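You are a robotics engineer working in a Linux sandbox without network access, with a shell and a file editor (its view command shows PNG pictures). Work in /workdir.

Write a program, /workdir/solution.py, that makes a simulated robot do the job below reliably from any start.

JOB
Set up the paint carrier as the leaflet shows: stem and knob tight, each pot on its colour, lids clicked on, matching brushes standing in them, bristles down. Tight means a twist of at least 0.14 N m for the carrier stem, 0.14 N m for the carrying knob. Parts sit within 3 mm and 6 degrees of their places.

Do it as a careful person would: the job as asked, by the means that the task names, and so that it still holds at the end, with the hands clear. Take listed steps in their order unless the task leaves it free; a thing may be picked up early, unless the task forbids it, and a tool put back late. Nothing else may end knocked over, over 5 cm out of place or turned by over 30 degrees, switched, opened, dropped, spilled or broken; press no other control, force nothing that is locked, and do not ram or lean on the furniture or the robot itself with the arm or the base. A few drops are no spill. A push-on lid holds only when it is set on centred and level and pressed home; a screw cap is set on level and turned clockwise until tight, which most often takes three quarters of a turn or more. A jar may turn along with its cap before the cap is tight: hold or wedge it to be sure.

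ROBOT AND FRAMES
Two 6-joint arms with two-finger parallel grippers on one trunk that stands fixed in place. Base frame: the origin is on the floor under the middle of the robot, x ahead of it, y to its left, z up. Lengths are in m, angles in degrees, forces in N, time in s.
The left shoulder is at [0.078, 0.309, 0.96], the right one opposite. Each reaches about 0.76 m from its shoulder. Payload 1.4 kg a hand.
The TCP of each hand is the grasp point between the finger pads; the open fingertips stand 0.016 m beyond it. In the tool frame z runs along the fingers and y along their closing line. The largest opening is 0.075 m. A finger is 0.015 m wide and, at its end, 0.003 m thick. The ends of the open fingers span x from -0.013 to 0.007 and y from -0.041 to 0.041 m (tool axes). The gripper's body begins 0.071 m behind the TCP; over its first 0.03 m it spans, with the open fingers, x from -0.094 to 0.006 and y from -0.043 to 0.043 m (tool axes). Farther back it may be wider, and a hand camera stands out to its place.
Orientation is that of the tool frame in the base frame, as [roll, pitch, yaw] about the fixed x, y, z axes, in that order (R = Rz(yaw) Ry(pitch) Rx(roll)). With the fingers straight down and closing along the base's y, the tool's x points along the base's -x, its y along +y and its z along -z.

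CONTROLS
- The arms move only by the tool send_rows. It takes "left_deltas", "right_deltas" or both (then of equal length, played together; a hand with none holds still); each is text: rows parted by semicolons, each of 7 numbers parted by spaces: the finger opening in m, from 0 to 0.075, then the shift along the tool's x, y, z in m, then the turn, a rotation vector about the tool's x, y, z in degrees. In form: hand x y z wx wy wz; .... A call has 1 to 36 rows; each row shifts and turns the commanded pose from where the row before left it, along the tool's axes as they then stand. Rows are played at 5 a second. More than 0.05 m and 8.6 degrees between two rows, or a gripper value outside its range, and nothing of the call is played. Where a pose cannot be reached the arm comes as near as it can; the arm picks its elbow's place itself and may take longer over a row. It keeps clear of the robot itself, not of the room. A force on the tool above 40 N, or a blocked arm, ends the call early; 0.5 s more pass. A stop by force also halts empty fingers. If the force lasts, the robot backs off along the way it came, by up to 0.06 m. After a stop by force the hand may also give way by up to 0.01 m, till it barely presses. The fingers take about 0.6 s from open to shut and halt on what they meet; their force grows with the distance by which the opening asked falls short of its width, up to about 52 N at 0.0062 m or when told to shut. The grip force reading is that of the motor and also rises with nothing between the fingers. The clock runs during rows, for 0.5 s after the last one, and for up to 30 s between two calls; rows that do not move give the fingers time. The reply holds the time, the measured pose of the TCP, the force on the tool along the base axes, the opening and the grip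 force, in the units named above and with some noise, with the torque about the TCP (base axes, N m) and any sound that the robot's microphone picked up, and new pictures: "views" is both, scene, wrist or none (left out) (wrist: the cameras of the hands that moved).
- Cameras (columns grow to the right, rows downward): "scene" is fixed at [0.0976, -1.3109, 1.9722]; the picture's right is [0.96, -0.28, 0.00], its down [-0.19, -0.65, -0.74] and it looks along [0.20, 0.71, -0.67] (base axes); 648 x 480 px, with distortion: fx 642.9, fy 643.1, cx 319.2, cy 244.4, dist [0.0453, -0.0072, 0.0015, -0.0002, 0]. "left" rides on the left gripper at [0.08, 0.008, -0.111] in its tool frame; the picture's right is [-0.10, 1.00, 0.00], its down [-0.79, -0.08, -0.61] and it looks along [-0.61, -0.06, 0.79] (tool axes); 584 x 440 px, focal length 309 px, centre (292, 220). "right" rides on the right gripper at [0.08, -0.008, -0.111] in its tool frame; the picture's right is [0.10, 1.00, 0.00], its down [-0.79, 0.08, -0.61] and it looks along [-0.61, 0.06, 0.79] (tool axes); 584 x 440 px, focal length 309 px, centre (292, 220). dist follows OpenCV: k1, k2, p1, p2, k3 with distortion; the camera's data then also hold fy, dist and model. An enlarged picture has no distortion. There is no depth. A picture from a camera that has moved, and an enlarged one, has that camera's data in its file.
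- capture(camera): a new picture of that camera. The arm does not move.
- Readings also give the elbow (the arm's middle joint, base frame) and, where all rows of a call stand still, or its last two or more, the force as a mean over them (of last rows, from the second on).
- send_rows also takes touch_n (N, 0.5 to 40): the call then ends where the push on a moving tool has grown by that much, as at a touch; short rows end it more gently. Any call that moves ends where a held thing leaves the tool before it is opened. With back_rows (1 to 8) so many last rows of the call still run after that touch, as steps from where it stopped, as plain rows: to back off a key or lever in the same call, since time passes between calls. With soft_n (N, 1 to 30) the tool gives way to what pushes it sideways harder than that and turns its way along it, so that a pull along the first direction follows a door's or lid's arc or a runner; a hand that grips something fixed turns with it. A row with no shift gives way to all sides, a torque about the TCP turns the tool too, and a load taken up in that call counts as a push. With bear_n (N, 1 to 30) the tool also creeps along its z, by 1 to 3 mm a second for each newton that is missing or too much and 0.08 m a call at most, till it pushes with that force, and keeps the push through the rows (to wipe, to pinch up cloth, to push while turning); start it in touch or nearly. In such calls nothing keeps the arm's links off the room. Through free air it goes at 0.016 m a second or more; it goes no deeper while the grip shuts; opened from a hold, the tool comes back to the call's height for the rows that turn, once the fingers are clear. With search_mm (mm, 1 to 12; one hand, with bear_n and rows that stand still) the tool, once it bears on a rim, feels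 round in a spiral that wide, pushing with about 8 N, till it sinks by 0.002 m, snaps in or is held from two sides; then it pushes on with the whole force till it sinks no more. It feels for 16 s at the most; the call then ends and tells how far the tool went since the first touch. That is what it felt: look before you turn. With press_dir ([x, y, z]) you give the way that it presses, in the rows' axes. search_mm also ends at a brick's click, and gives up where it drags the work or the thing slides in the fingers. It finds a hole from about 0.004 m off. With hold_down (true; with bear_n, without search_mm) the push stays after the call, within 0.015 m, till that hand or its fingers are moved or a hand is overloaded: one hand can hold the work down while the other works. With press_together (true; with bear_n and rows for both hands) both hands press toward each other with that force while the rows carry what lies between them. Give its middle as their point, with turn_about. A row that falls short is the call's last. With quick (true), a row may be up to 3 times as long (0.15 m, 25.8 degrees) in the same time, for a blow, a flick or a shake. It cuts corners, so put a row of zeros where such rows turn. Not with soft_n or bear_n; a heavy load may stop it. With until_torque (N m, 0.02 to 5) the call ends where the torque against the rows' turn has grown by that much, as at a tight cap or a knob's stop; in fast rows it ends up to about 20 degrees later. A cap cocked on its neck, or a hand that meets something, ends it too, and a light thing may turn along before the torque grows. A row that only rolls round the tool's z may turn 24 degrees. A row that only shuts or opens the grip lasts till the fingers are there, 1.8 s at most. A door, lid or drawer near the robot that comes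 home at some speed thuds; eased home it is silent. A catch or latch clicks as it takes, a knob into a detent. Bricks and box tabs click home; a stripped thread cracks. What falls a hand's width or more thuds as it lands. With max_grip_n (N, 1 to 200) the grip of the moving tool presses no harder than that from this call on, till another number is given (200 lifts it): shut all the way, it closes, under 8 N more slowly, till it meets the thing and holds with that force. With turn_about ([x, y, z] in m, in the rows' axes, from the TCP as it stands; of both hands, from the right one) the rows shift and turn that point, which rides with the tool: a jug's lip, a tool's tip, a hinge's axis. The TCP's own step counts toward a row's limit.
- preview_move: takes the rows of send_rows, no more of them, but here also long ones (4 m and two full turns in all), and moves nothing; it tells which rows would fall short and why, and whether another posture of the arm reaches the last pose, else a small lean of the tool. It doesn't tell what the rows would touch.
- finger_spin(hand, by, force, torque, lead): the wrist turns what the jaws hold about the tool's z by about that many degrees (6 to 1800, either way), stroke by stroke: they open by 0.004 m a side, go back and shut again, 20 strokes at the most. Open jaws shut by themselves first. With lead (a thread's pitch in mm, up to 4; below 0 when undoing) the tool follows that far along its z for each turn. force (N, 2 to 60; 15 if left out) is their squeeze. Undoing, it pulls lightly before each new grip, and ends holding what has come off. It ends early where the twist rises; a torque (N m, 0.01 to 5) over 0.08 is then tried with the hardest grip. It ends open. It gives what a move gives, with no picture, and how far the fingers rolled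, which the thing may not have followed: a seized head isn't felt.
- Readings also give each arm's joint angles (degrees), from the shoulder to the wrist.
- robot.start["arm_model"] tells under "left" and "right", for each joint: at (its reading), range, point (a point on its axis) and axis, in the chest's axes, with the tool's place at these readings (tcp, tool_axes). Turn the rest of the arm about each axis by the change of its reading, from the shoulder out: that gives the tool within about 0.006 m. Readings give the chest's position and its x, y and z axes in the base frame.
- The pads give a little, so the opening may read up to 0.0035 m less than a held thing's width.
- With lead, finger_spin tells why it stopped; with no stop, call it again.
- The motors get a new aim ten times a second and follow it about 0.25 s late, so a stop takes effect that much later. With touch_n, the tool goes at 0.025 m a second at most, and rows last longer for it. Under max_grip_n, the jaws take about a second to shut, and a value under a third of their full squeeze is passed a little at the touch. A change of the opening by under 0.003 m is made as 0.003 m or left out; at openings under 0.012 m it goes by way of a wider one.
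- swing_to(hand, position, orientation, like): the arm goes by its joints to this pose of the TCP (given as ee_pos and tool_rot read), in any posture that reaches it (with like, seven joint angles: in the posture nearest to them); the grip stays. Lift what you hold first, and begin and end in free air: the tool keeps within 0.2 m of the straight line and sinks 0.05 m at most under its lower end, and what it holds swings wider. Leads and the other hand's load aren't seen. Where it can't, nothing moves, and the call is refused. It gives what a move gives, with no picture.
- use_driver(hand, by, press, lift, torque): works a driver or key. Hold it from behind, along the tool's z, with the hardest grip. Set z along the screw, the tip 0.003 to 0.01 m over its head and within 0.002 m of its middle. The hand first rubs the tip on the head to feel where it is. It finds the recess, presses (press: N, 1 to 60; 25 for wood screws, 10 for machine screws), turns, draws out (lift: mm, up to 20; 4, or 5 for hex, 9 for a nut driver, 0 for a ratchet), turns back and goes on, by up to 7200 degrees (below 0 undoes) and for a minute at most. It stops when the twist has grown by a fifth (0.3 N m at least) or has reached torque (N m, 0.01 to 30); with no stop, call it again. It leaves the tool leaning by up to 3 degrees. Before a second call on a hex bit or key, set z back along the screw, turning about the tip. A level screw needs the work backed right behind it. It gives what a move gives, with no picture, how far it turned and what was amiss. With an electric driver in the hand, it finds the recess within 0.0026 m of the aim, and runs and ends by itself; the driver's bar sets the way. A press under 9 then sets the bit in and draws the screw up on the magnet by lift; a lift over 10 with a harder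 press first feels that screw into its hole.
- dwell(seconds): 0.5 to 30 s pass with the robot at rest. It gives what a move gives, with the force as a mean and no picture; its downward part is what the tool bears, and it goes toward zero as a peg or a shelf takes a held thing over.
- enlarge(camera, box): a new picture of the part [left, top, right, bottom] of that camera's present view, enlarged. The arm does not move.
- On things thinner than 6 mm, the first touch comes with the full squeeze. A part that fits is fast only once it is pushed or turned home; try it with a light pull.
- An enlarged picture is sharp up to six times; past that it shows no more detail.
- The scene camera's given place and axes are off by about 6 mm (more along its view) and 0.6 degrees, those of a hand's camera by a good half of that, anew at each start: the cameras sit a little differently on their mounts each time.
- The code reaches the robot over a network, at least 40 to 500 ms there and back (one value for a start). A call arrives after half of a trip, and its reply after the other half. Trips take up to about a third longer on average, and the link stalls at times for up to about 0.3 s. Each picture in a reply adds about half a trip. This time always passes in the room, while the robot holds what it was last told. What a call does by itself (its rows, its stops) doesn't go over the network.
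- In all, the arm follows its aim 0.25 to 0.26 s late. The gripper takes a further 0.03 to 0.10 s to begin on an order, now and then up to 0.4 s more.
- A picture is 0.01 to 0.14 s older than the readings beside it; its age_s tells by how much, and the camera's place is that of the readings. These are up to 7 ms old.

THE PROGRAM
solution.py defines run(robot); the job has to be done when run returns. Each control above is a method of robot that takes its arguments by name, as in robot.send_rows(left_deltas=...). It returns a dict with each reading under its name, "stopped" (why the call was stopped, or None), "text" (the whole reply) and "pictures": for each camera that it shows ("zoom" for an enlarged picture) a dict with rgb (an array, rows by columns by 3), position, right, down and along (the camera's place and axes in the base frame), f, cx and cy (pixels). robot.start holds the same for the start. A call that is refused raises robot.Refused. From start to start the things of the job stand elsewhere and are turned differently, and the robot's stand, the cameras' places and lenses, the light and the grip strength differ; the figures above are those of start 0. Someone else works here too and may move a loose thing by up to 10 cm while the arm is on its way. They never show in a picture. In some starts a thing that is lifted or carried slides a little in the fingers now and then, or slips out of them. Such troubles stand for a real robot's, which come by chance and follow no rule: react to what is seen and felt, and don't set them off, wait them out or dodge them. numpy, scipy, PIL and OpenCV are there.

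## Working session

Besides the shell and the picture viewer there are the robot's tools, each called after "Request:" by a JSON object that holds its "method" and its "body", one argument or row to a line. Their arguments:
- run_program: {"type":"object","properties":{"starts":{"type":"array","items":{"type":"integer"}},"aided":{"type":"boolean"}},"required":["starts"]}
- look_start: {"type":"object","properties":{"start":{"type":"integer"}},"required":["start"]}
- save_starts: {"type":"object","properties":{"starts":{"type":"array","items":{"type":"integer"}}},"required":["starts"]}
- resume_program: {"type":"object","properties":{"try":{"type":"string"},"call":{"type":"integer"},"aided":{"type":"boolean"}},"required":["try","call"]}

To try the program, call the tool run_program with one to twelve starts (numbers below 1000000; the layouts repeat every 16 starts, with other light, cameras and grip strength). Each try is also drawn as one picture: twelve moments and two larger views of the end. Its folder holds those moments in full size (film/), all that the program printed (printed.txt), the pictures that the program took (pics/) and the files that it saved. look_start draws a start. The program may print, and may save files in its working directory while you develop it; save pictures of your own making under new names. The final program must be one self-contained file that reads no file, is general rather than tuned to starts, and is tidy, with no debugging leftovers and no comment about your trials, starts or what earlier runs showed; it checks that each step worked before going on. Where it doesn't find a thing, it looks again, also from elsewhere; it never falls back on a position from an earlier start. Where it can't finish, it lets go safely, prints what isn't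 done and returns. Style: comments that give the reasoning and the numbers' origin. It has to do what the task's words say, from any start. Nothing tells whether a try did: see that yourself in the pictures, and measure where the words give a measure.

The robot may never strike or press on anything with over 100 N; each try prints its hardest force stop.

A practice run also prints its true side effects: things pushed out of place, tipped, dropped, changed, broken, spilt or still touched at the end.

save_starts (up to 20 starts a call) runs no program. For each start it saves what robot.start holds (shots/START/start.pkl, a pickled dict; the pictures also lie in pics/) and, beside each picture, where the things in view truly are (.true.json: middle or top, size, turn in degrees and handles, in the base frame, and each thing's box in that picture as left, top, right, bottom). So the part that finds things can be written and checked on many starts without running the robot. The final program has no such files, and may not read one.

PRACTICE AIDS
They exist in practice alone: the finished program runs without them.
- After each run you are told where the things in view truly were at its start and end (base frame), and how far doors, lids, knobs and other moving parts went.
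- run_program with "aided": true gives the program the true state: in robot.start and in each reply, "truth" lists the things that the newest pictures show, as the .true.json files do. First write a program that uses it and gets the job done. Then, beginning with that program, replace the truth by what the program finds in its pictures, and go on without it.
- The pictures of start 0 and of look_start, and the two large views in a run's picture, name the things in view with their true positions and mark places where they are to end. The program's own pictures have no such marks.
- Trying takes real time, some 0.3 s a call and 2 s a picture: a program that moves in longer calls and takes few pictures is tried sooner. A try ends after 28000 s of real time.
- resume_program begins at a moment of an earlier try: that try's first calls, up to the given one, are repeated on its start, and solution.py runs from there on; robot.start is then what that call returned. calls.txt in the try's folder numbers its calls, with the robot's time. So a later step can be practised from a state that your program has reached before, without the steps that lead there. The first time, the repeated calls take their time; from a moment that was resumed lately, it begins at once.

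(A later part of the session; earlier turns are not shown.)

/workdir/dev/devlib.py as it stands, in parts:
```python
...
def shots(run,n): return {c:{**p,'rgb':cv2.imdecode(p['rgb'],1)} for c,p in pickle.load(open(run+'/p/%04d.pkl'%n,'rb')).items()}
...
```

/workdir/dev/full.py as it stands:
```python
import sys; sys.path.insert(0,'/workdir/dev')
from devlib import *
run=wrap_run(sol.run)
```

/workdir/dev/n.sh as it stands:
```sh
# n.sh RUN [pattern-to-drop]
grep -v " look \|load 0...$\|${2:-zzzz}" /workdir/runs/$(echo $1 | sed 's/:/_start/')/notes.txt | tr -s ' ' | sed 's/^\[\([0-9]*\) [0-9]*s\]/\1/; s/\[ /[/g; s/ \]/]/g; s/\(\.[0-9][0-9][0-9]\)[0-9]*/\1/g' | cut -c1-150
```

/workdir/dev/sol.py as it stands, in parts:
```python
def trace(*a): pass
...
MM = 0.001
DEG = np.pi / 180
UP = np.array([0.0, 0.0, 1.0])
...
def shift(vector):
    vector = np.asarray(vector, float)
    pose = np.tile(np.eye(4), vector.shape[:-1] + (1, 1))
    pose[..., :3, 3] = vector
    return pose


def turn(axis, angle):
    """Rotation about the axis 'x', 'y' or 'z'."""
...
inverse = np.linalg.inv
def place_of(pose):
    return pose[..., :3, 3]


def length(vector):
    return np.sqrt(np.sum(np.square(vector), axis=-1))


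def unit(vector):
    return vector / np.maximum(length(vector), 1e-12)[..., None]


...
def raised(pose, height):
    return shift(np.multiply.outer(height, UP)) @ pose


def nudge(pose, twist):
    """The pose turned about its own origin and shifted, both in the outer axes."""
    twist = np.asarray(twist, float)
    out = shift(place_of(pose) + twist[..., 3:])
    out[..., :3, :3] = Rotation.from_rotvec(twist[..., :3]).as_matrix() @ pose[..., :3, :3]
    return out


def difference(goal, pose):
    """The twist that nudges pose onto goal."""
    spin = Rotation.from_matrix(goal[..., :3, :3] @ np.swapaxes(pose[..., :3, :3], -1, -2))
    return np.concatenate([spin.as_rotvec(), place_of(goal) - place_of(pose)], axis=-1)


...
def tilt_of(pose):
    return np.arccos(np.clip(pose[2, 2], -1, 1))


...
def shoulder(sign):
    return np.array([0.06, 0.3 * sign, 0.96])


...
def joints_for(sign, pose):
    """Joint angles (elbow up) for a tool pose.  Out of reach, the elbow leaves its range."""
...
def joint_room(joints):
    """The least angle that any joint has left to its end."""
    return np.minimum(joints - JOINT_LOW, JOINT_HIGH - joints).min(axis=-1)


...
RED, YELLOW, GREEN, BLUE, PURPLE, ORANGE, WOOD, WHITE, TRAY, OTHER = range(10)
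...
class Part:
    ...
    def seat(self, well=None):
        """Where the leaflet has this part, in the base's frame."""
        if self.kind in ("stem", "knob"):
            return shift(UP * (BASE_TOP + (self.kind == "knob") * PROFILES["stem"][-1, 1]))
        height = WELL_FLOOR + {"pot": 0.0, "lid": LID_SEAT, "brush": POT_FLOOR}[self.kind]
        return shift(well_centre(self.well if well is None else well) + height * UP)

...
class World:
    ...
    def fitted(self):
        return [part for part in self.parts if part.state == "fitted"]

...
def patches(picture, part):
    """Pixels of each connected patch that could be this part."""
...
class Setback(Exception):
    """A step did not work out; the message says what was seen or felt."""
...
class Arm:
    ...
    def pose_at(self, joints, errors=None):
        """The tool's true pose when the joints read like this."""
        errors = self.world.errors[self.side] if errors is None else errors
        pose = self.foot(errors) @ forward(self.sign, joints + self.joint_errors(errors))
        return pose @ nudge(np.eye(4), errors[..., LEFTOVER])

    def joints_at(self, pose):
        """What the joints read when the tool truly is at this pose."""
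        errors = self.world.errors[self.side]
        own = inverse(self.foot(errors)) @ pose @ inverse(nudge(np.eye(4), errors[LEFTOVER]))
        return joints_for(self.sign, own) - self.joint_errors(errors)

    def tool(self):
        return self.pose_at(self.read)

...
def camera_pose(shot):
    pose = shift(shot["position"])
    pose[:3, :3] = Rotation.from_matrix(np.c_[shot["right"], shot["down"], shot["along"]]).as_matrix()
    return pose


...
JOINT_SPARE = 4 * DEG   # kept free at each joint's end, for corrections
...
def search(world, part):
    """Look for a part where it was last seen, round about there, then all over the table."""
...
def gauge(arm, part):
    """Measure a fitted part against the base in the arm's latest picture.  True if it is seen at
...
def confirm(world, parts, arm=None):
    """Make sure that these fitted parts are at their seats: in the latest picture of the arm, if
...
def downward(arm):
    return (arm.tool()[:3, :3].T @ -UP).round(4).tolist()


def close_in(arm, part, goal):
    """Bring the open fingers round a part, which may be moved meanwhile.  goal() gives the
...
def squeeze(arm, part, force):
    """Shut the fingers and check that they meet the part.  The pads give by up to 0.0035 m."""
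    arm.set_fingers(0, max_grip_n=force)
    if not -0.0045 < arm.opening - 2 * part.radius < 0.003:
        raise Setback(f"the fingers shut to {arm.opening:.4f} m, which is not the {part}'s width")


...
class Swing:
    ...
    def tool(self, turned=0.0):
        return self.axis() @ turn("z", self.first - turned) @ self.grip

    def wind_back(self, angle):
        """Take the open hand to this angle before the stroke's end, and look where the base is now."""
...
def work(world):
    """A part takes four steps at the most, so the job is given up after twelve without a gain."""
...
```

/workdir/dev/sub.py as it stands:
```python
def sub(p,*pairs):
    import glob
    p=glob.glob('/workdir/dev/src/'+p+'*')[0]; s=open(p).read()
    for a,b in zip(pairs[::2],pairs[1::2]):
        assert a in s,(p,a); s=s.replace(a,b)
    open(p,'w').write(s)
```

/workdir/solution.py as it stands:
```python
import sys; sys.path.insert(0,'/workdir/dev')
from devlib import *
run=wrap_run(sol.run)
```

```bash
cd /workdir; cat > dev/summ.py <<'EOF'
# per move: kind, line-ups, pecks, biggest load change, final in, snap force, gauge
import sys,re,glob,numpy as np
def nums(s): return np.array(re.findall(r'-?\d+\.\d*',s),float)
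for run in sys.argv[1:]:
  for f in sorted(glob.glob('/workdir/runs/'+run.replace(':','_start')+('' if ':' in run else '_*')+'/notes.txt')):
    out=[];cur=None
    for l in open(f):
        m=re.match(r'\[(\d+) (\d+)s\] (.*)',l)
        if not m: continue
        n,t,l=m.groups()
        if l.startswith('MOVE'):
            cur=dict(n=n,k=re.search('stem|knob|pot|lid|brush',l)[0][0]+re.search(r'lean (-?\d+)',l)[1],u=0,i=0,l=0,p=0,s=''); out.append(cur)
            if 'turn 0.0' not in l: cur['k']='TURN'
            if 'None' not in l.split('turn')[1]: cur['k']+='RELAY'
        elif cur is None:
            if l.startswith('SETBACK'): out.append(dict(n=n,k='',u=0,i=0,l=0,p=0,s=l[7:]))
        elif l.startswith('line_up'): cur['u']+=1
        elif l.startswith('in '): cur['i']+=1
        elif l.startswith('load') and '[' in l: cur['l']=max(cur['l'],np.linalg.norm(nums(l)[4:7]))
        elif l.startswith('push'): cur['p']=max(cur['p'],nums(l.split('[')[1])[2])
        elif l.startswith('SETBACK') and l[7:] not in cur['s']: cur['s']+=' <'+n+l[7:]+'>'
    print('==',f.split('/')[-2],n,t+'s',' | '.join((c['n']+':' if c['i']>1 or c['l']>3.5 or c['s'] else '')+c['k']+(' u%d'%c['u'] if c['u']>2 else '')+(' peck%d'%c['i'] if c['i']>1 else '')+(' slid%.0f'%c['l'] if c['l']>3.5 else '')+(' %.0fN'%c['p'] if c['p'] else '')+c['s'] for c in out))
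EOF
python3 dev/summ.py 025
```

```text
== 025_start0 2005 3595s 67:s20 u3 slid14 | 172:k10 slid13 | 326:p25 slid4 | p0 | 392:p45 u5 peck2 | p-15 u4 | TURN | p0 u5 | l10 12N | l10 u3 17N | l20 10N | l10 u3 12N | l10 17N | b-62 | 837:b-62 slid9 | b-62 u4 | b-62 | 945:b-46 u5 <1014 not seen in place: red pot, yellow pot, green pot, blue pot, purple pot> <1104 the red pot is nowhere to be seen>
== 025_start13 1905 3444s s10 | 166:k10 u4 <310 the right arm could not reach a pose> | p15 | p0 | 409:p0 u4 slid5 | p25 | TURN | p0 u3 | l10 16N | l0 10N | l0 13N | l10 14N | l20 14N | b-62 | b-54 | b-62 | b-62 | 856:b-46 <914 not seen in place: red pot, yellow pot, green pot, blue pot, purple pot> <1004 the red pot is nowhere to be seen>
== 025_start14 1999 3638s s20 | 153:k10 <279 the base is not seen where it was> | p0 | p25 | p45 | p15 u3 | TURN | p25 | l10 17N | l0 14N | l10 16N | l10 16N | l10 16N | b-62 | 716:b-62 u5 <753 the purple brush does not come to rest over its place> | b-62 u3 | 804:b-46 u5 <843 the red brush does not come to rest over its place> | 860:b-46 <865 the blue brush is not seen between the fingers> | b-54 u4 | b-75 | TURN | 958:b-75 u3 <1008 not seen in place: red pot, yellow pot, green pot, blue pot, purple pot> <1098 the red pot is nowhere to be seen>
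== 025_start4 2045 4410s s10 u3 | k-25 | p15 | p0 | p0 | 456:p0 u5 peck2 | 522:p15 <534 no clear way for the left arm> | 547:p15 <557 no clear way for the left arm> | p55 u3 | l10 u3 13N | l10 16N | l0 13N | 741:l10 u3 slid4 13N | l10 13N | b-62 | b-54 | b-62 | TURN | b-62 u4 | 985:b-62 u5 <1054 not seen in place: red pot, yellow pot, green pot, blue pot, purple pot> <1144 the red pot is nowhere to be seen>
== 025_start7 2022 3857s 77:s40 u5 peck2 | k20 | 340:p25 u5 peck2 | p45 u3 | p55 u3 | TURN | p25 u3 | p35 | l10 12N | l30 u3 15N | l10 15N | l20 16N | TURN | l20 14N | b-62 | b-62 | b-62 u3 | b-62 u4 | TURN | 979:b-62 <1031 not seen in place: red pot, yellow pot, green pot, blue pot, purple pot> <1121 the red pot is nowhere to be seen>
== 025_start8 1953 3558s s10 | k0 | p15 u4 | p15 | p0 | TURN | p0 | TURN | p15 | l-12 u3 14N | l-12 12N | l0 18N | l-25 14N | TURN | l-25 11N | b-62 | b-62 | TURN | b-62 | TURN | b-62 u3 | TURN | 897:b-62 u4 <962 not seen in place: red pot, yellow pot, green pot, blue pot, purple pot> <1052 the red pot is nowhere to be seen>
```

```bash
cd /workdir; sh dev/n.sh 025:0 "lower\|stroke\|push\|gauge" | awk '$1>=67 && $1<=205 || $1>=326 && $1<=350 || $1>=837 && $1<=865'; sh dev/n.sh 025:0 | grep "load\|held" | awk '$1>350' | cut -c1-70 | tr '\n' ';'; sh dev/n.sh 025:0 | awk '$1>=990 && $1<=1014' | cut -c1-60 | tr '\n' ';'
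```

```text
67 MOVE 0.1 stem left None lean 20 turn 0.0 None
79 load 0.87 [0.47 -0.15 0.03 -1.01 -13.16 5.99]
79 held [0.06 0.48 0.12 6.86 -0.47 12.79] 0.026
88 line_up [2.25 0.08 21.34] 0.2
93 line_up [1.61 0.51 19.77] 0.2
97 line_up [0.5 -0.02 20.02] 0.1
105 in [-0.27 0.15 4.08]
117 swing right 160.0 10.000 0.2
172 MOVE 0.1 knob right None lean 10 turn 0.0 None
184 load 0.90 [4.42 0.34 0.21 0.65 0.59 -1.89]
184 held [0.04 4.44 -0.04 0.75 0.59 -1.89] 0.039
187 load 0.91 [-2.02 -0.19 -0.16 0.21 -9.21 9.16]
191 line_up [0.66 1.07 19.78] 0.5
195 line_up [0.38 0.82 20.77] 0.1
203 in [-0.23 -0.05 7.24]
326 MOVE 2.5 red pot left 0 lean 25 turn 0.0 None
338 load 0.93 [-0.29 0.6 -0.16 -0.26 3.62 -0.9]
338 held [-0.35 -0.32 -0.49 -2.32 -0.48 -2.9] 0.046
347 line_up [0.57 -0.7 22.66] 0.2
837 MOVE 2.9 purple brush right 4 lean -62 turn 0.0 None
849 load 0.77 [-0.11 0.12 0.05 0.76 0.75 0.05]
849 held [-0.13 -0.09 -0.04 -0.55 0.82 -0.36] 0.009
855 line_up [-0.07 0.42 55.61] 0.2
863 load 0.88 [5. 0.68 0.15 1.39 -9.13 -0.37]
863 in [-3.4 8.95 3.96]
865 MOVE 3.4 green brush right 2 lean -62 turn 0.0 None
368 held [0.09 -0.05 -0.5 -0.01 -0.63 0.2] 0.046;403 held [0.34 0.46 0.47 -0.46 -0.14 -0.31] 0.046;478 load 0.87 [0.2 -0.08 -0.03 -0.4 -0.96 -0.14];478 held [0.06 0.21 0.02 0.91 -0.3 0.5] 0.046;541 held [-0.08 -0.15 -0.42 -0.52 -0.27 -0.39] 0.047;593 load 0.95 [-0.49 0.05 -0.21 0.61 0.29 1.17];593 held [0.04 -0.49 -0.2 -0.87 0.7 0.73] 0.053;630 load 0.96 [-0.74 -0.02 -0.09 -0.34 0. 0.98];630 held [0.14 -0.73 -0.07 -0.55 -0.39 0.77] 0.053;685 load 0.95 [-0.83 -0.13 0.06 0.6 1.9 0.59];685 held [-0.01 -0.84 0.12 -1.8 0.78 -0.68] 0.053;721 held [0.15 -0.68 0.01 -0.49 -0.3 0.8] 0.053;773 load 0.97 [-0.45 0.13 -0.36 0.61 -0.03 0.97];773 held [0.07 -0.46 -0.36 -0.49 0.66 0.8] 0.053;818 load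 0.82 [-0.03 0.09 -0.02 0.81 0.5 -0.37];818 held [-0.06 -0.02 -0.07 -0.09 0.82 -0.56] 0.009;849 load 0.77 [-0.11 0.12 0.05 0.76 0.75 0.05];849 held [-0.13 -0.09 -0.04 -0.55 0.82 -0.36] 0.009;863 load 0.88 [5. 0.68 0.15 1.39 -9.13 -0.37];876 load 0.80 [-0.06 0.03 -0.06 0.65 0.52 0.57];876 held [0. -0.06 -0.07 -0.7 0.73 0.14] 0.009;911 load 0.90 [0.11 0.46 -0.12 0.94 -0.36 0.11];924 load 0.80 [-0.04 0.07 -0.01 0.48 0.87 0.28];924 held [-0.05 -0.03 -0.05 -0.81 0.56 -0.31] 0.009;956 held [0.07 0.18 0.06 0.07 0.21 0.72] 0.009;990 lower [0.49 0.28 47.48] [-0.57 -1.19 0.11] 0.0;991 lower [0.28 -0.07 44.85] [0.14 0.79 0.34] 0.0;992 lower [0.01 -1.43 -0.36] [0.08 1.11 1.87] 0.0;994 in [-0.56 0.27 -0.88];996 gauge yellow brush [0.15 0.11 -2.48] 0.6 0.76;999 gauge stem [-0.1 -0.11 -0.01] 0.2 0.90;999 gauge knob [0.71 0.72 -0.98] 0.4 1.00;999 gauge lid [0.28 1.16 -1.42] 0.3 0.95;999 gauge lid [1.19 0.54 -1.75] 0.3 0.88;999 gauge lid [-0.02 0.71 -0.33] 0.3 0.89;999 gauge lid [0.78 0.91 -2.33] 0.1 0.98;999 gauge red brush [0.18 0.18 -5.31] 3.2 1.00;999 gauge green brush [0.67 0.96 -4.87] 2.4 1.00;999 gauge blue brush [0.03 0.01 -3.84] 1.3 0.94;999 gauge purple brush [-0.3 0.09 -3.93] 4.4 1.00;1002 gauge lid [0.72 0.18 -2.13] 0.2 1.00;1002 gauge red brush [0.31 0.38 -3.] 2.5 1.00;1002 gauge yellow brush [0.28 0.27 -6.12] 2.4 1.00;1002 gauge green brush [0.42 0.58 -4.65] 1.0 0.93;1002 gauge blue brush [0.43 0.13 -4.2] 2.0 1.00;1005 gauge red brush [0.06 0.25 -1.75] 4.0 1.00;1005 gauge blue brush [0.05 0.02 -1.12] 1.0 0.97;1005 gauge purple brush [-0.92 0.12 -0.46] 3.8 1.00;1008 gauge yellow brush [-0.14 -0.05 -1.4] 0.4 1.00;1008 gauge green brush [0.34 0.82 -4.78] 1.4 1.00;1011 gauge green brush [0.63 0.92 -3.86] 4.1 1.00;1014 gauge green brush [0.55 0.76 -0.76] 2.9 0.91;1014 SETBACK not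 seen in place: red pot, yellow pot, green p;
```

```bash
cd /workdir; ls runs | tail -3; grep -n "camera_pose" dev/src/*.py; grep -c trace dev/src/*.py
```

```text
025_start4
025_start7
025_start8
dev/src/40_arm.py:35:        self.nominal_mount = inverse(forward(self.sign, self.read)) @ camera_pose(shot)
dev/src/40_arm.py:186:        self.read = joints_for(self.sign, camera_pose(shots[0]) @ inverse(self.nominal_mount))
dev/src/40_arm.py:208:def camera_pose(shot):
dev/src/05_trace.py:1
dev/src/10_geometry.py:0
dev/src/20_vision.py:0
dev/src/30_world.py:1
dev/src/35_ground.py:0
dev/src/40_arm.py:0
dev/src/50_paths.py:0
dev/src/60_survey.py:0
dev/src/65_check.py:2
dev/src/70_grips.py:0
dev/src/80_skills.py:5
dev/src/85_screw.py:2
dev/src/90_plan.py:2
```

```bash
cd /workdir; cat > /tmp/e.py <<'EOF'
import sys; sys.path.insert(0,'/workdir/dev')
from sub import sub
sub('40','''        self.read = joints_for(self.sign, camera_pose(shots[0]) @ inverse(self.nominal_mount))
''','',
'''class GripLost(Setback):
    """The robot reports that what the fingers held has left them."""
''','''class Stopped(Setback):
    """The robot ended a move early; the message has its reason."""
''',
'''        if fell_short:
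            raise Setback(f"the {self.side} arm could not reach a pose")
        if "left the tool" in str(reply["stopped"]):
            raise GripLost(f"the {self.side} fingers lost their hold")
        if reply["stopped"]:
            raise Setback(f"a move was stopped: {reply['stopped']}")
''','''        if reply["stopped"]:
            raise Stopped(reply["stopped"])
        if fell_short and np.ptp(path, axis=0).any():
            raise Setback(f"the {self.side} arm could not reach a pose")
''')
sub('20','''            (PURPLE, 250, 300, 0.3, 0.08)):''','''            (BLUE, 224, 244, 0.25, 0.2), (PURPLE, 250, 300, 0.3, 0.08)):''')
sub('50','''    """Postures that rise from this one by a centimetre each, drawn in where the reach ends."""
    pose = arm.pose_at(joints)
    inward = unit((shoulder(arm.sign) - place_of(pose)) * [1, 1, 0])
    rungs, drawn = [joints], 0.0
    while len(rungs) < 21 and drawn < 0.01 * len(rungs):
        rung = arm.joints_at(shift(0.01 * len(rungs) * UP + drawn * inward) @ pose)
        if joint_room(rung) > min(JOINT_SPARE, joint_room(joints)) - 0.5 * DEG:
            rungs.append(rung)
        else:
            drawn += 0.002
''','''    """Postures that rise from this one by a centimetre each.  Where the reach ends, the wrist is
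    drawn in, mostly by leaning the hand, so that the fingers stay over their spot."""
    pose = arm.pose_at(joints)
    inward = unit((shoulder(arm.sign) - place_of(pose)) * [1, 1, 0])
    draw_in = np.r_[np.cross(UP, inward) * 0.5 * DEG, inward * 0.4 * MM]
    rungs, draws = [joints], 0
    while len(rungs) < 21 and draws < 5 * len(rungs):
        rung = arm.joints_at(nudge(raised(pose, 0.01 * len(rungs)), draws * draw_in))
        if joint_room(rung) > min(JOINT_SPARE, joint_room(joints)) - 0.5 * DEG:
            rungs.append(rung)
        else:
            draws += 1
''')
sub('85','''        """One stroke of screwing.  Gives the twist at its end; infinite if the pads have lost
        their hold on the way, which they do on a part that has stopped turning."""''',
'''        """One stroke of screwing.  Gives the twist at its end; infinite if the twist has ended the
        stroke early or has worked the pads off the part."""''',
'''bear_n=5, press_dir=downward(self.arm))
            twist = self.arm.torque[2]
        except GripLost:
            twist, self.turned = np.inf, None
''','''bear_n=5, press_dir=downward(self.arm),
                        until_torque=MOST_TWIST)
            twist = self.arm.torque[2]
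        except Stopped as stop:
            if "torque" not in str(stop) and "left the tool" not in str(stop):
                raise
            twist, self.turned = np.inf, difference(self.tool(), self.arm.tool())[2]
''',
'''PITCH = 1.1 * MM
''','''MOST_TWIST = 2 * 0.14
PITCH = 1.1 * MM
''',
'''        if self.turned is None:
            close_in(''','''        if self.turned is None or length(place_of(self.tool(self.turned) - arm.tool())) > 0.01:
            close_in(''',
'''place_of(self.tool(self.angle))) / MM)''','''place_of(self.tool(self.turned))) / MM, "%.0f" % (self.turned / DEG), self.arm.torque)''')
sub('30','''        eye = place_of(camera)
        for pixels in patches(picture, part):''','''        eye = place_of(camera)
        if part is self.base and part.pose is not None:
            yield from part.pose @ turn("z", np.arange(-60, 20, 4) * DEG)
        for pixels in patches(picture, part):''')
sub('65','''    if not (-0.003 < height < rest + 0.003 and tilt_of(found) < 6 * DEG):
        return False
    part.pose = found if part.kind == "brush" else raised(part.seat(), np.clip(height, 0, rest))
''','''    # Nothing can sit lower than its seat; seen end-on, a brush seems to by up to 6 mm.
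    if not (-0.008 < height < rest + 0.003 and tilt_of(found) < 6 * DEG):
        return False
    part.pose = raised(part.seat(), np.clip(height, 0, rest))
''')
sub('90','''        confirm(world, world.fitted())
''','''        # The lids hide the pots, and vouch for them.
        confirm(world, [part for part in world.fitted() if part.kind != "pot"])
''')
EOF
python3 /tmp/e.py
cat > dev/src/00_head.py <<'EOF'
"""Sets up the paint carrier in the leaflet's order: stem, knob, pots, lids, brushes.

The arms' readings are off by more than the parts' clearances, so everything is steered by the
hand cameras.  The outline of each part is fitted to the pictures, and one filter learns from
these fits both where the parts are and how each arm errs.  work() then repeats one cycle: choose
the next step from what is believed, do it, and check it by sight, touch or sound.  A step that
does not work out raises a Setback; the hands are freed and the step is planned anew.
"""

EOF
cat > dev/build.sh <<'EOF'
cd /workdir; cat dev/src/[0-9]*.py > dev/sol.py; grep -v "^ *trace(\|^def trace" dev/sol.py > dev/final.py; python3 -m py_compile dev/final.py
EOF
sh dev/build.sh; cp dev/final.py solution.py; grep -n trace solution.py; wc solution.py
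```

```text
  2124  13007 105708 solution.py
```

Request:
{"method": "run_program", "body": {
  "starts": [101]
}}

```text
start 101: the program ran to its end; ended at 908 s after 342 calls; force stops 0; side effects: none; picture: runs/026_start101/film.png
truly, at the start (base frame, m): carrier base middle [0.467, 0.005, 0.761], turned -73.0 degrees; red pot middle [0.68, 0.429, 0.767], turned 14.0 degrees; red stubby brush middle [0.519, -0.282, 0.756], turned -96.0 degrees; yellow pot middle [0.44, 0.204, 0.771], turned -90.0 degrees; yellow stubby brush middle [0.509, -0.378, 0.756], turned -96.0 degrees; green pot middle [0.528, 0.305, 0.771], turned -178.0 degrees; green stubby brush middle [0.524, -0.234, 0.756], turned -96.0 degrees; blue pot middle [0.44, 0.376, 0.771], turned -90.0 degrees; blue stubby brush middle [0.514, -0.33, 0.756], turned -96.0 degrees; purple pot middle [0.725, 0.256, 0.767], turned -80.0 degrees; purple stubby brush middle [0.504, -0.425, 0.756], turned -96.0 degrees; funnel lid middle [0.335, 0.376, 0.752], turned 90.0 degrees; funnel lid middle [0.335, 0.29, 0.752], turned 90.0 degrees; funnel lid middle [0.335, 0.204, 0.752], turned 90.0 degrees; funnel lid middle [0.363, -0.228, 0.752], turned 84.0 degrees; funnel lid middle [0.34, -0.332, 0.752], turned -2.0 degrees
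truly, at the end (base frame, m): carrier base middle [0.467, 0.004, 0.761], turned -73.0 degrees; red pot middle [0.68, 0.429, 0.767], turned 14.0 degrees; red stubby brush middle [0.519, -0.282, 0.756], turned -96.0 degrees; yellow pot middle [0.44, 0.204, 0.771], turned -90.0 degrees; yellow stubby brush middle [0.509, -0.378, 0.756], turned -96.0 degrees; green pot middle [0.528, 0.305, 0.771], turned -178.0 degrees; green stubby brush middle [0.524, -0.234, 0.756], turned -96.0 degrees; blue pot middle [0.44, 0.376, 0.771], turned -90.0 degrees; blue stubby brush middle [0.514, -0.33, 0.756], turned -96.0 degrees; purple pot middle [0.725, 0.256, 0.767], turned -80.0 degrees; purple stubby brush middle [0.504, -0.425, 0.756], turned -96.0 degrees; funnel lid middle [0.335, 0.376, 0.752], turned 90.0 degrees; funnel lid middle [0.335, 0.29, 0.752], turned 90.0 degrees; funnel lid middle [0.335, 0.204, 0.752], turned 90.0 degrees; funnel lid middle [0.363, -0.228, 0.752], turned 84.0 degrees; funnel lid middle [0.34, -0.332, 0.752], turned -2.0 degrees
Setback: the base is not seen where it was
Setback: the base is not seen where it was
Setback: the base is not seen where it was
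Setback: the base is not seen where it was
Setback: the base is not seen where it was
Setback: the base is not seen where it was
Setback: the base is not seen where it was
Setback: the base is not seen where it was
Setback: the base is not seen where it was
Setback: the base is not seen where it was
Setback: the base is not seen where it was
Not done: knob, red pot, yellow pot, green pot, blue pot, purple pot, lid, lid, lid, lid, lid, red brush, yellow brush, green brush, blue brush, purple brush
```

```bash
cd /workdir; sed -n '150,260p' runs/026_start101/calls.txt | awk '{printf "%s:%s%s ",$1,int($2),substr($4,1,1)}'; ls runs/026_start101/pics | wc -l; ls runs/026_start101/pics | tail -50 | tr '\n' ' '
```

```text
150:328s 151:329s 152:335s 153:336c 154:338s 155:339s 156:345s 157:347s 158:349s 159:349c 160:352s 161:353s 162:355s 163:355c 164:358s 165:363s 166:364c 167:364e 168:367s 169:367c 170:369s 171:371s 172:373s 173:373c 174:374e 175:379s 176:380c 177:380e 178:383s 179:384s 180:386s 181:387s 182:388c 183:389e 184:391s 185:393s 186:395s 187:397s 188:399s 189:401s 190:403s 191:403c 192:404e 193:405s 194:406c 195:409s 196:411s 197:412c 198:414s 199:415c 200:417s 201:420s 202:426s 203:426c 204:429s 205:435s 206:437s 207:443s 208:443c 209:445s 210:447s 211:453s 212:455s 213:461s 214:461c 215:463s 216:470s 217:471s 218:477s 219:477c 220:479s 221:481s 222:483s 223:489s 224:491s 225:497s 226:497c 227:499s 228:501s 229:502s 230:504s 231:511s 232:512s 233:519s 234:519c 235:521s 236:523s 237:529s 238:531s 239:537s 240:537c 241:539s 242:540s 243:542s 244:545s 245:551s 246:553s 247:559s 248:559c 249:561s 250:563s 251:565s 252:571s 253:572s 254:578s 255:579c 256:581s 257:582s 258:584s 259:590s 260:591s 214
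299_right.json 299_right.png 307_right.json 307_right.png 314_right.json 314_right.png 320_right.json 320_right.png 328_right.json 328_right.png 331_left.json 331_left.png 334_right.json 334_right.png 338_left.json 338_left.png 341_right.json 341_right.png 344_left.json 344_left.png 348_right.json 348_right.png 351_left.json 351_left.png 354_right.json 354_right.png 357_left.json 357_left.png 361_right.json 361_right.png 364_left.json 364_left.png 367_right.json 367_right.png 371_left.json 371_left.png 374_right.json 374_right.png 377_left.json 377_left.png 380_right.json 380_right.png 384_left.json 384_left.png 387_right.json 387_right.png 390_left.json 390_left.png 393_right.json 393_right.png 
```

View /workdir/runs/026_start101/film.png

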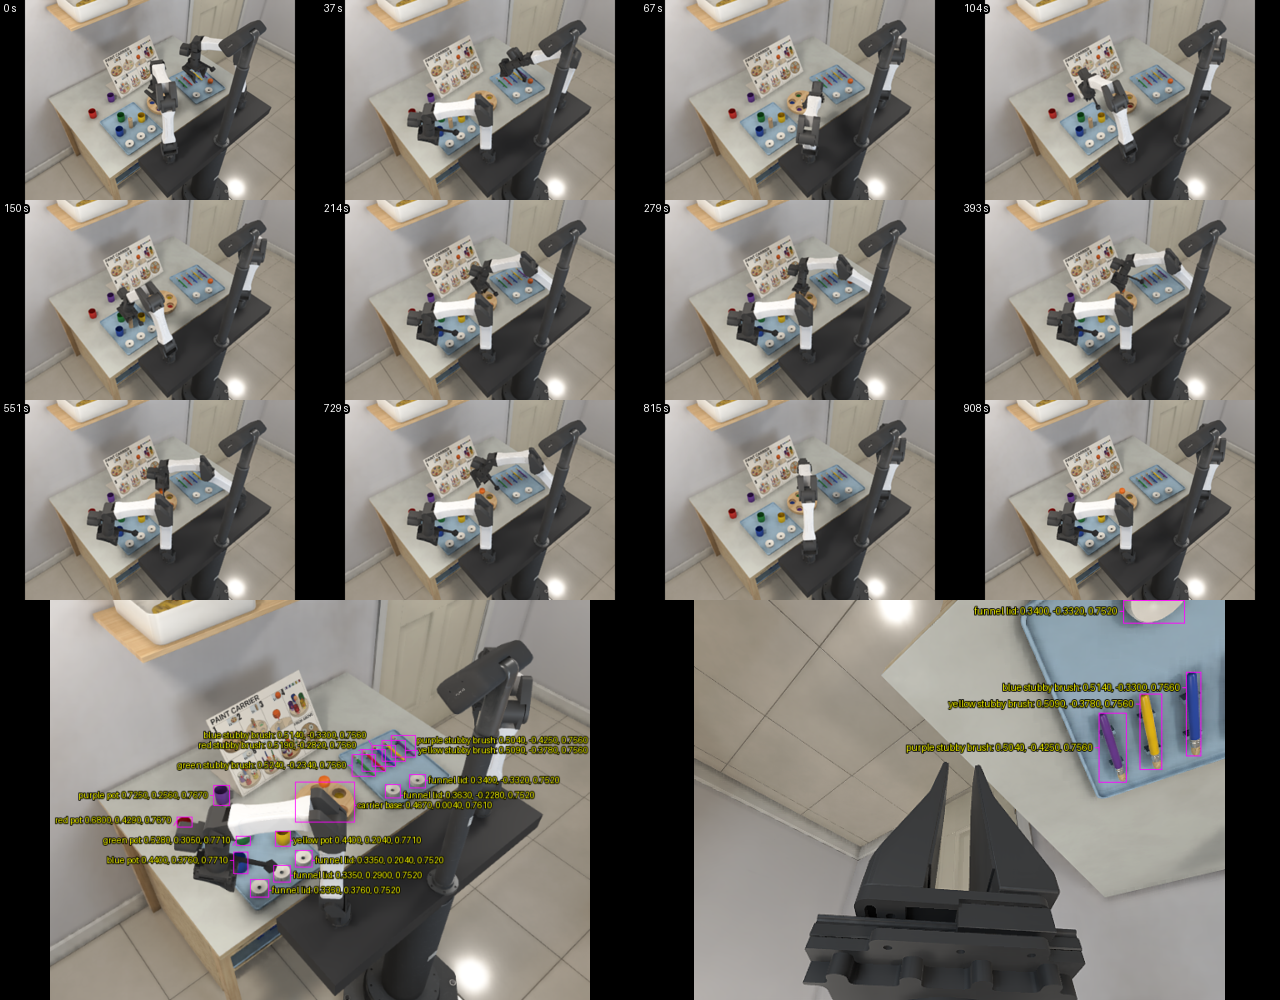

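```bash
cd /workdir; python3 -c "
import cv2,numpy as np
d='runs/026_start101/pics/'
I=[cv2.imread(d+n+'.png') for n in ('307_right','314_right','320_right','328_right','331_left','334_right')]
cv2.imwrite('dev/m.png',cv2.resize(np.vstack([np.hstack(I[:3]),np.hstack(I[3:])]),None,fx=.8,fy=.8))"; sed -n '260,342p' runs/026_start101/calls.txt | awk '{printf "%s:%s%s ",$1,int($2),substr($4,1,1)}'
```

```text
260:591s 261:597s 262:598c 263:600s 264:602s 265:608s 266:609s 267:615s 268:616c 269:618s 270:620s 271:626s 272:628s 273:634s 274:635c 275:637s 276:638s 277:645s 278:646s 279:648s 280:655s 281:655c 282:662s 283:668s 284:669c 285:674s 286:680s 287:680c 288:687s 289:693s 290:693c 291:699s 292:704s 293:705c 294:712s 295:717s 296:718c 297:723s 298:729s 299:729c 300:736s 301:741s 302:742c 303:747s 304:753s 305:754c 306:760s 307:766s 308:766c 309:772s 310:778s 311:778c 312:785s 313:790s 314:791c 315:796s 316:802s 317:803c 318:809s 319:815s 320:815c 321:821s 322:827s 323:827c 324:834s 325:839s 326:840c 327:845s 328:851s 329:851c 330:858s 331:863s 332:864c 333:869s 334:875s 335:876c 336:882s 337:888s 338:888c 339:894s 340:900s 341:900c 342:907s 
```

View /workdir/dev/m.png

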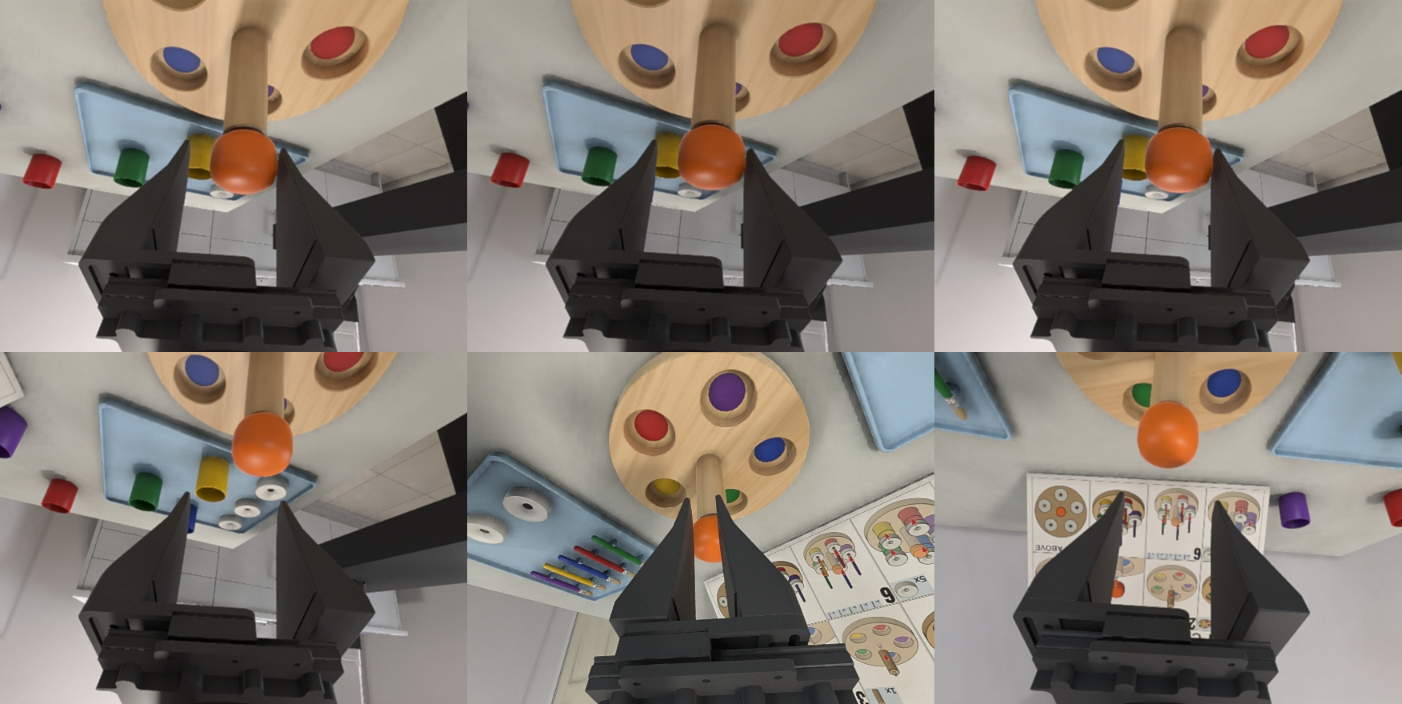

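```bash
cd /workdir; cat > /tmp/e.py <<'EOF'
import sys; sys.path.insert(0,'/workdir/dev')
from sub import sub
sub('85','''        self.wind_back(angle)
        squeeze(''','''        self.wind_back(angle)
        gauge(self.arm, self.part)
        squeeze(''')
sub('70','''((-75, -60, -10, 60, 75), (66,), 8, 2)],
                     gap=8,''','''((-75, -60, -10, 60, 75), (66,), 8, 2)],
                     gap=11,''','''(16,), 6, 1)],
                     gap=8,''','''(16,), 6, 1)],
                     gap=10,''')
EOF
python3 /tmp/e.py; sh dev/build.sh; cp dev/full.py solution.py
```

```text
(no output)
```

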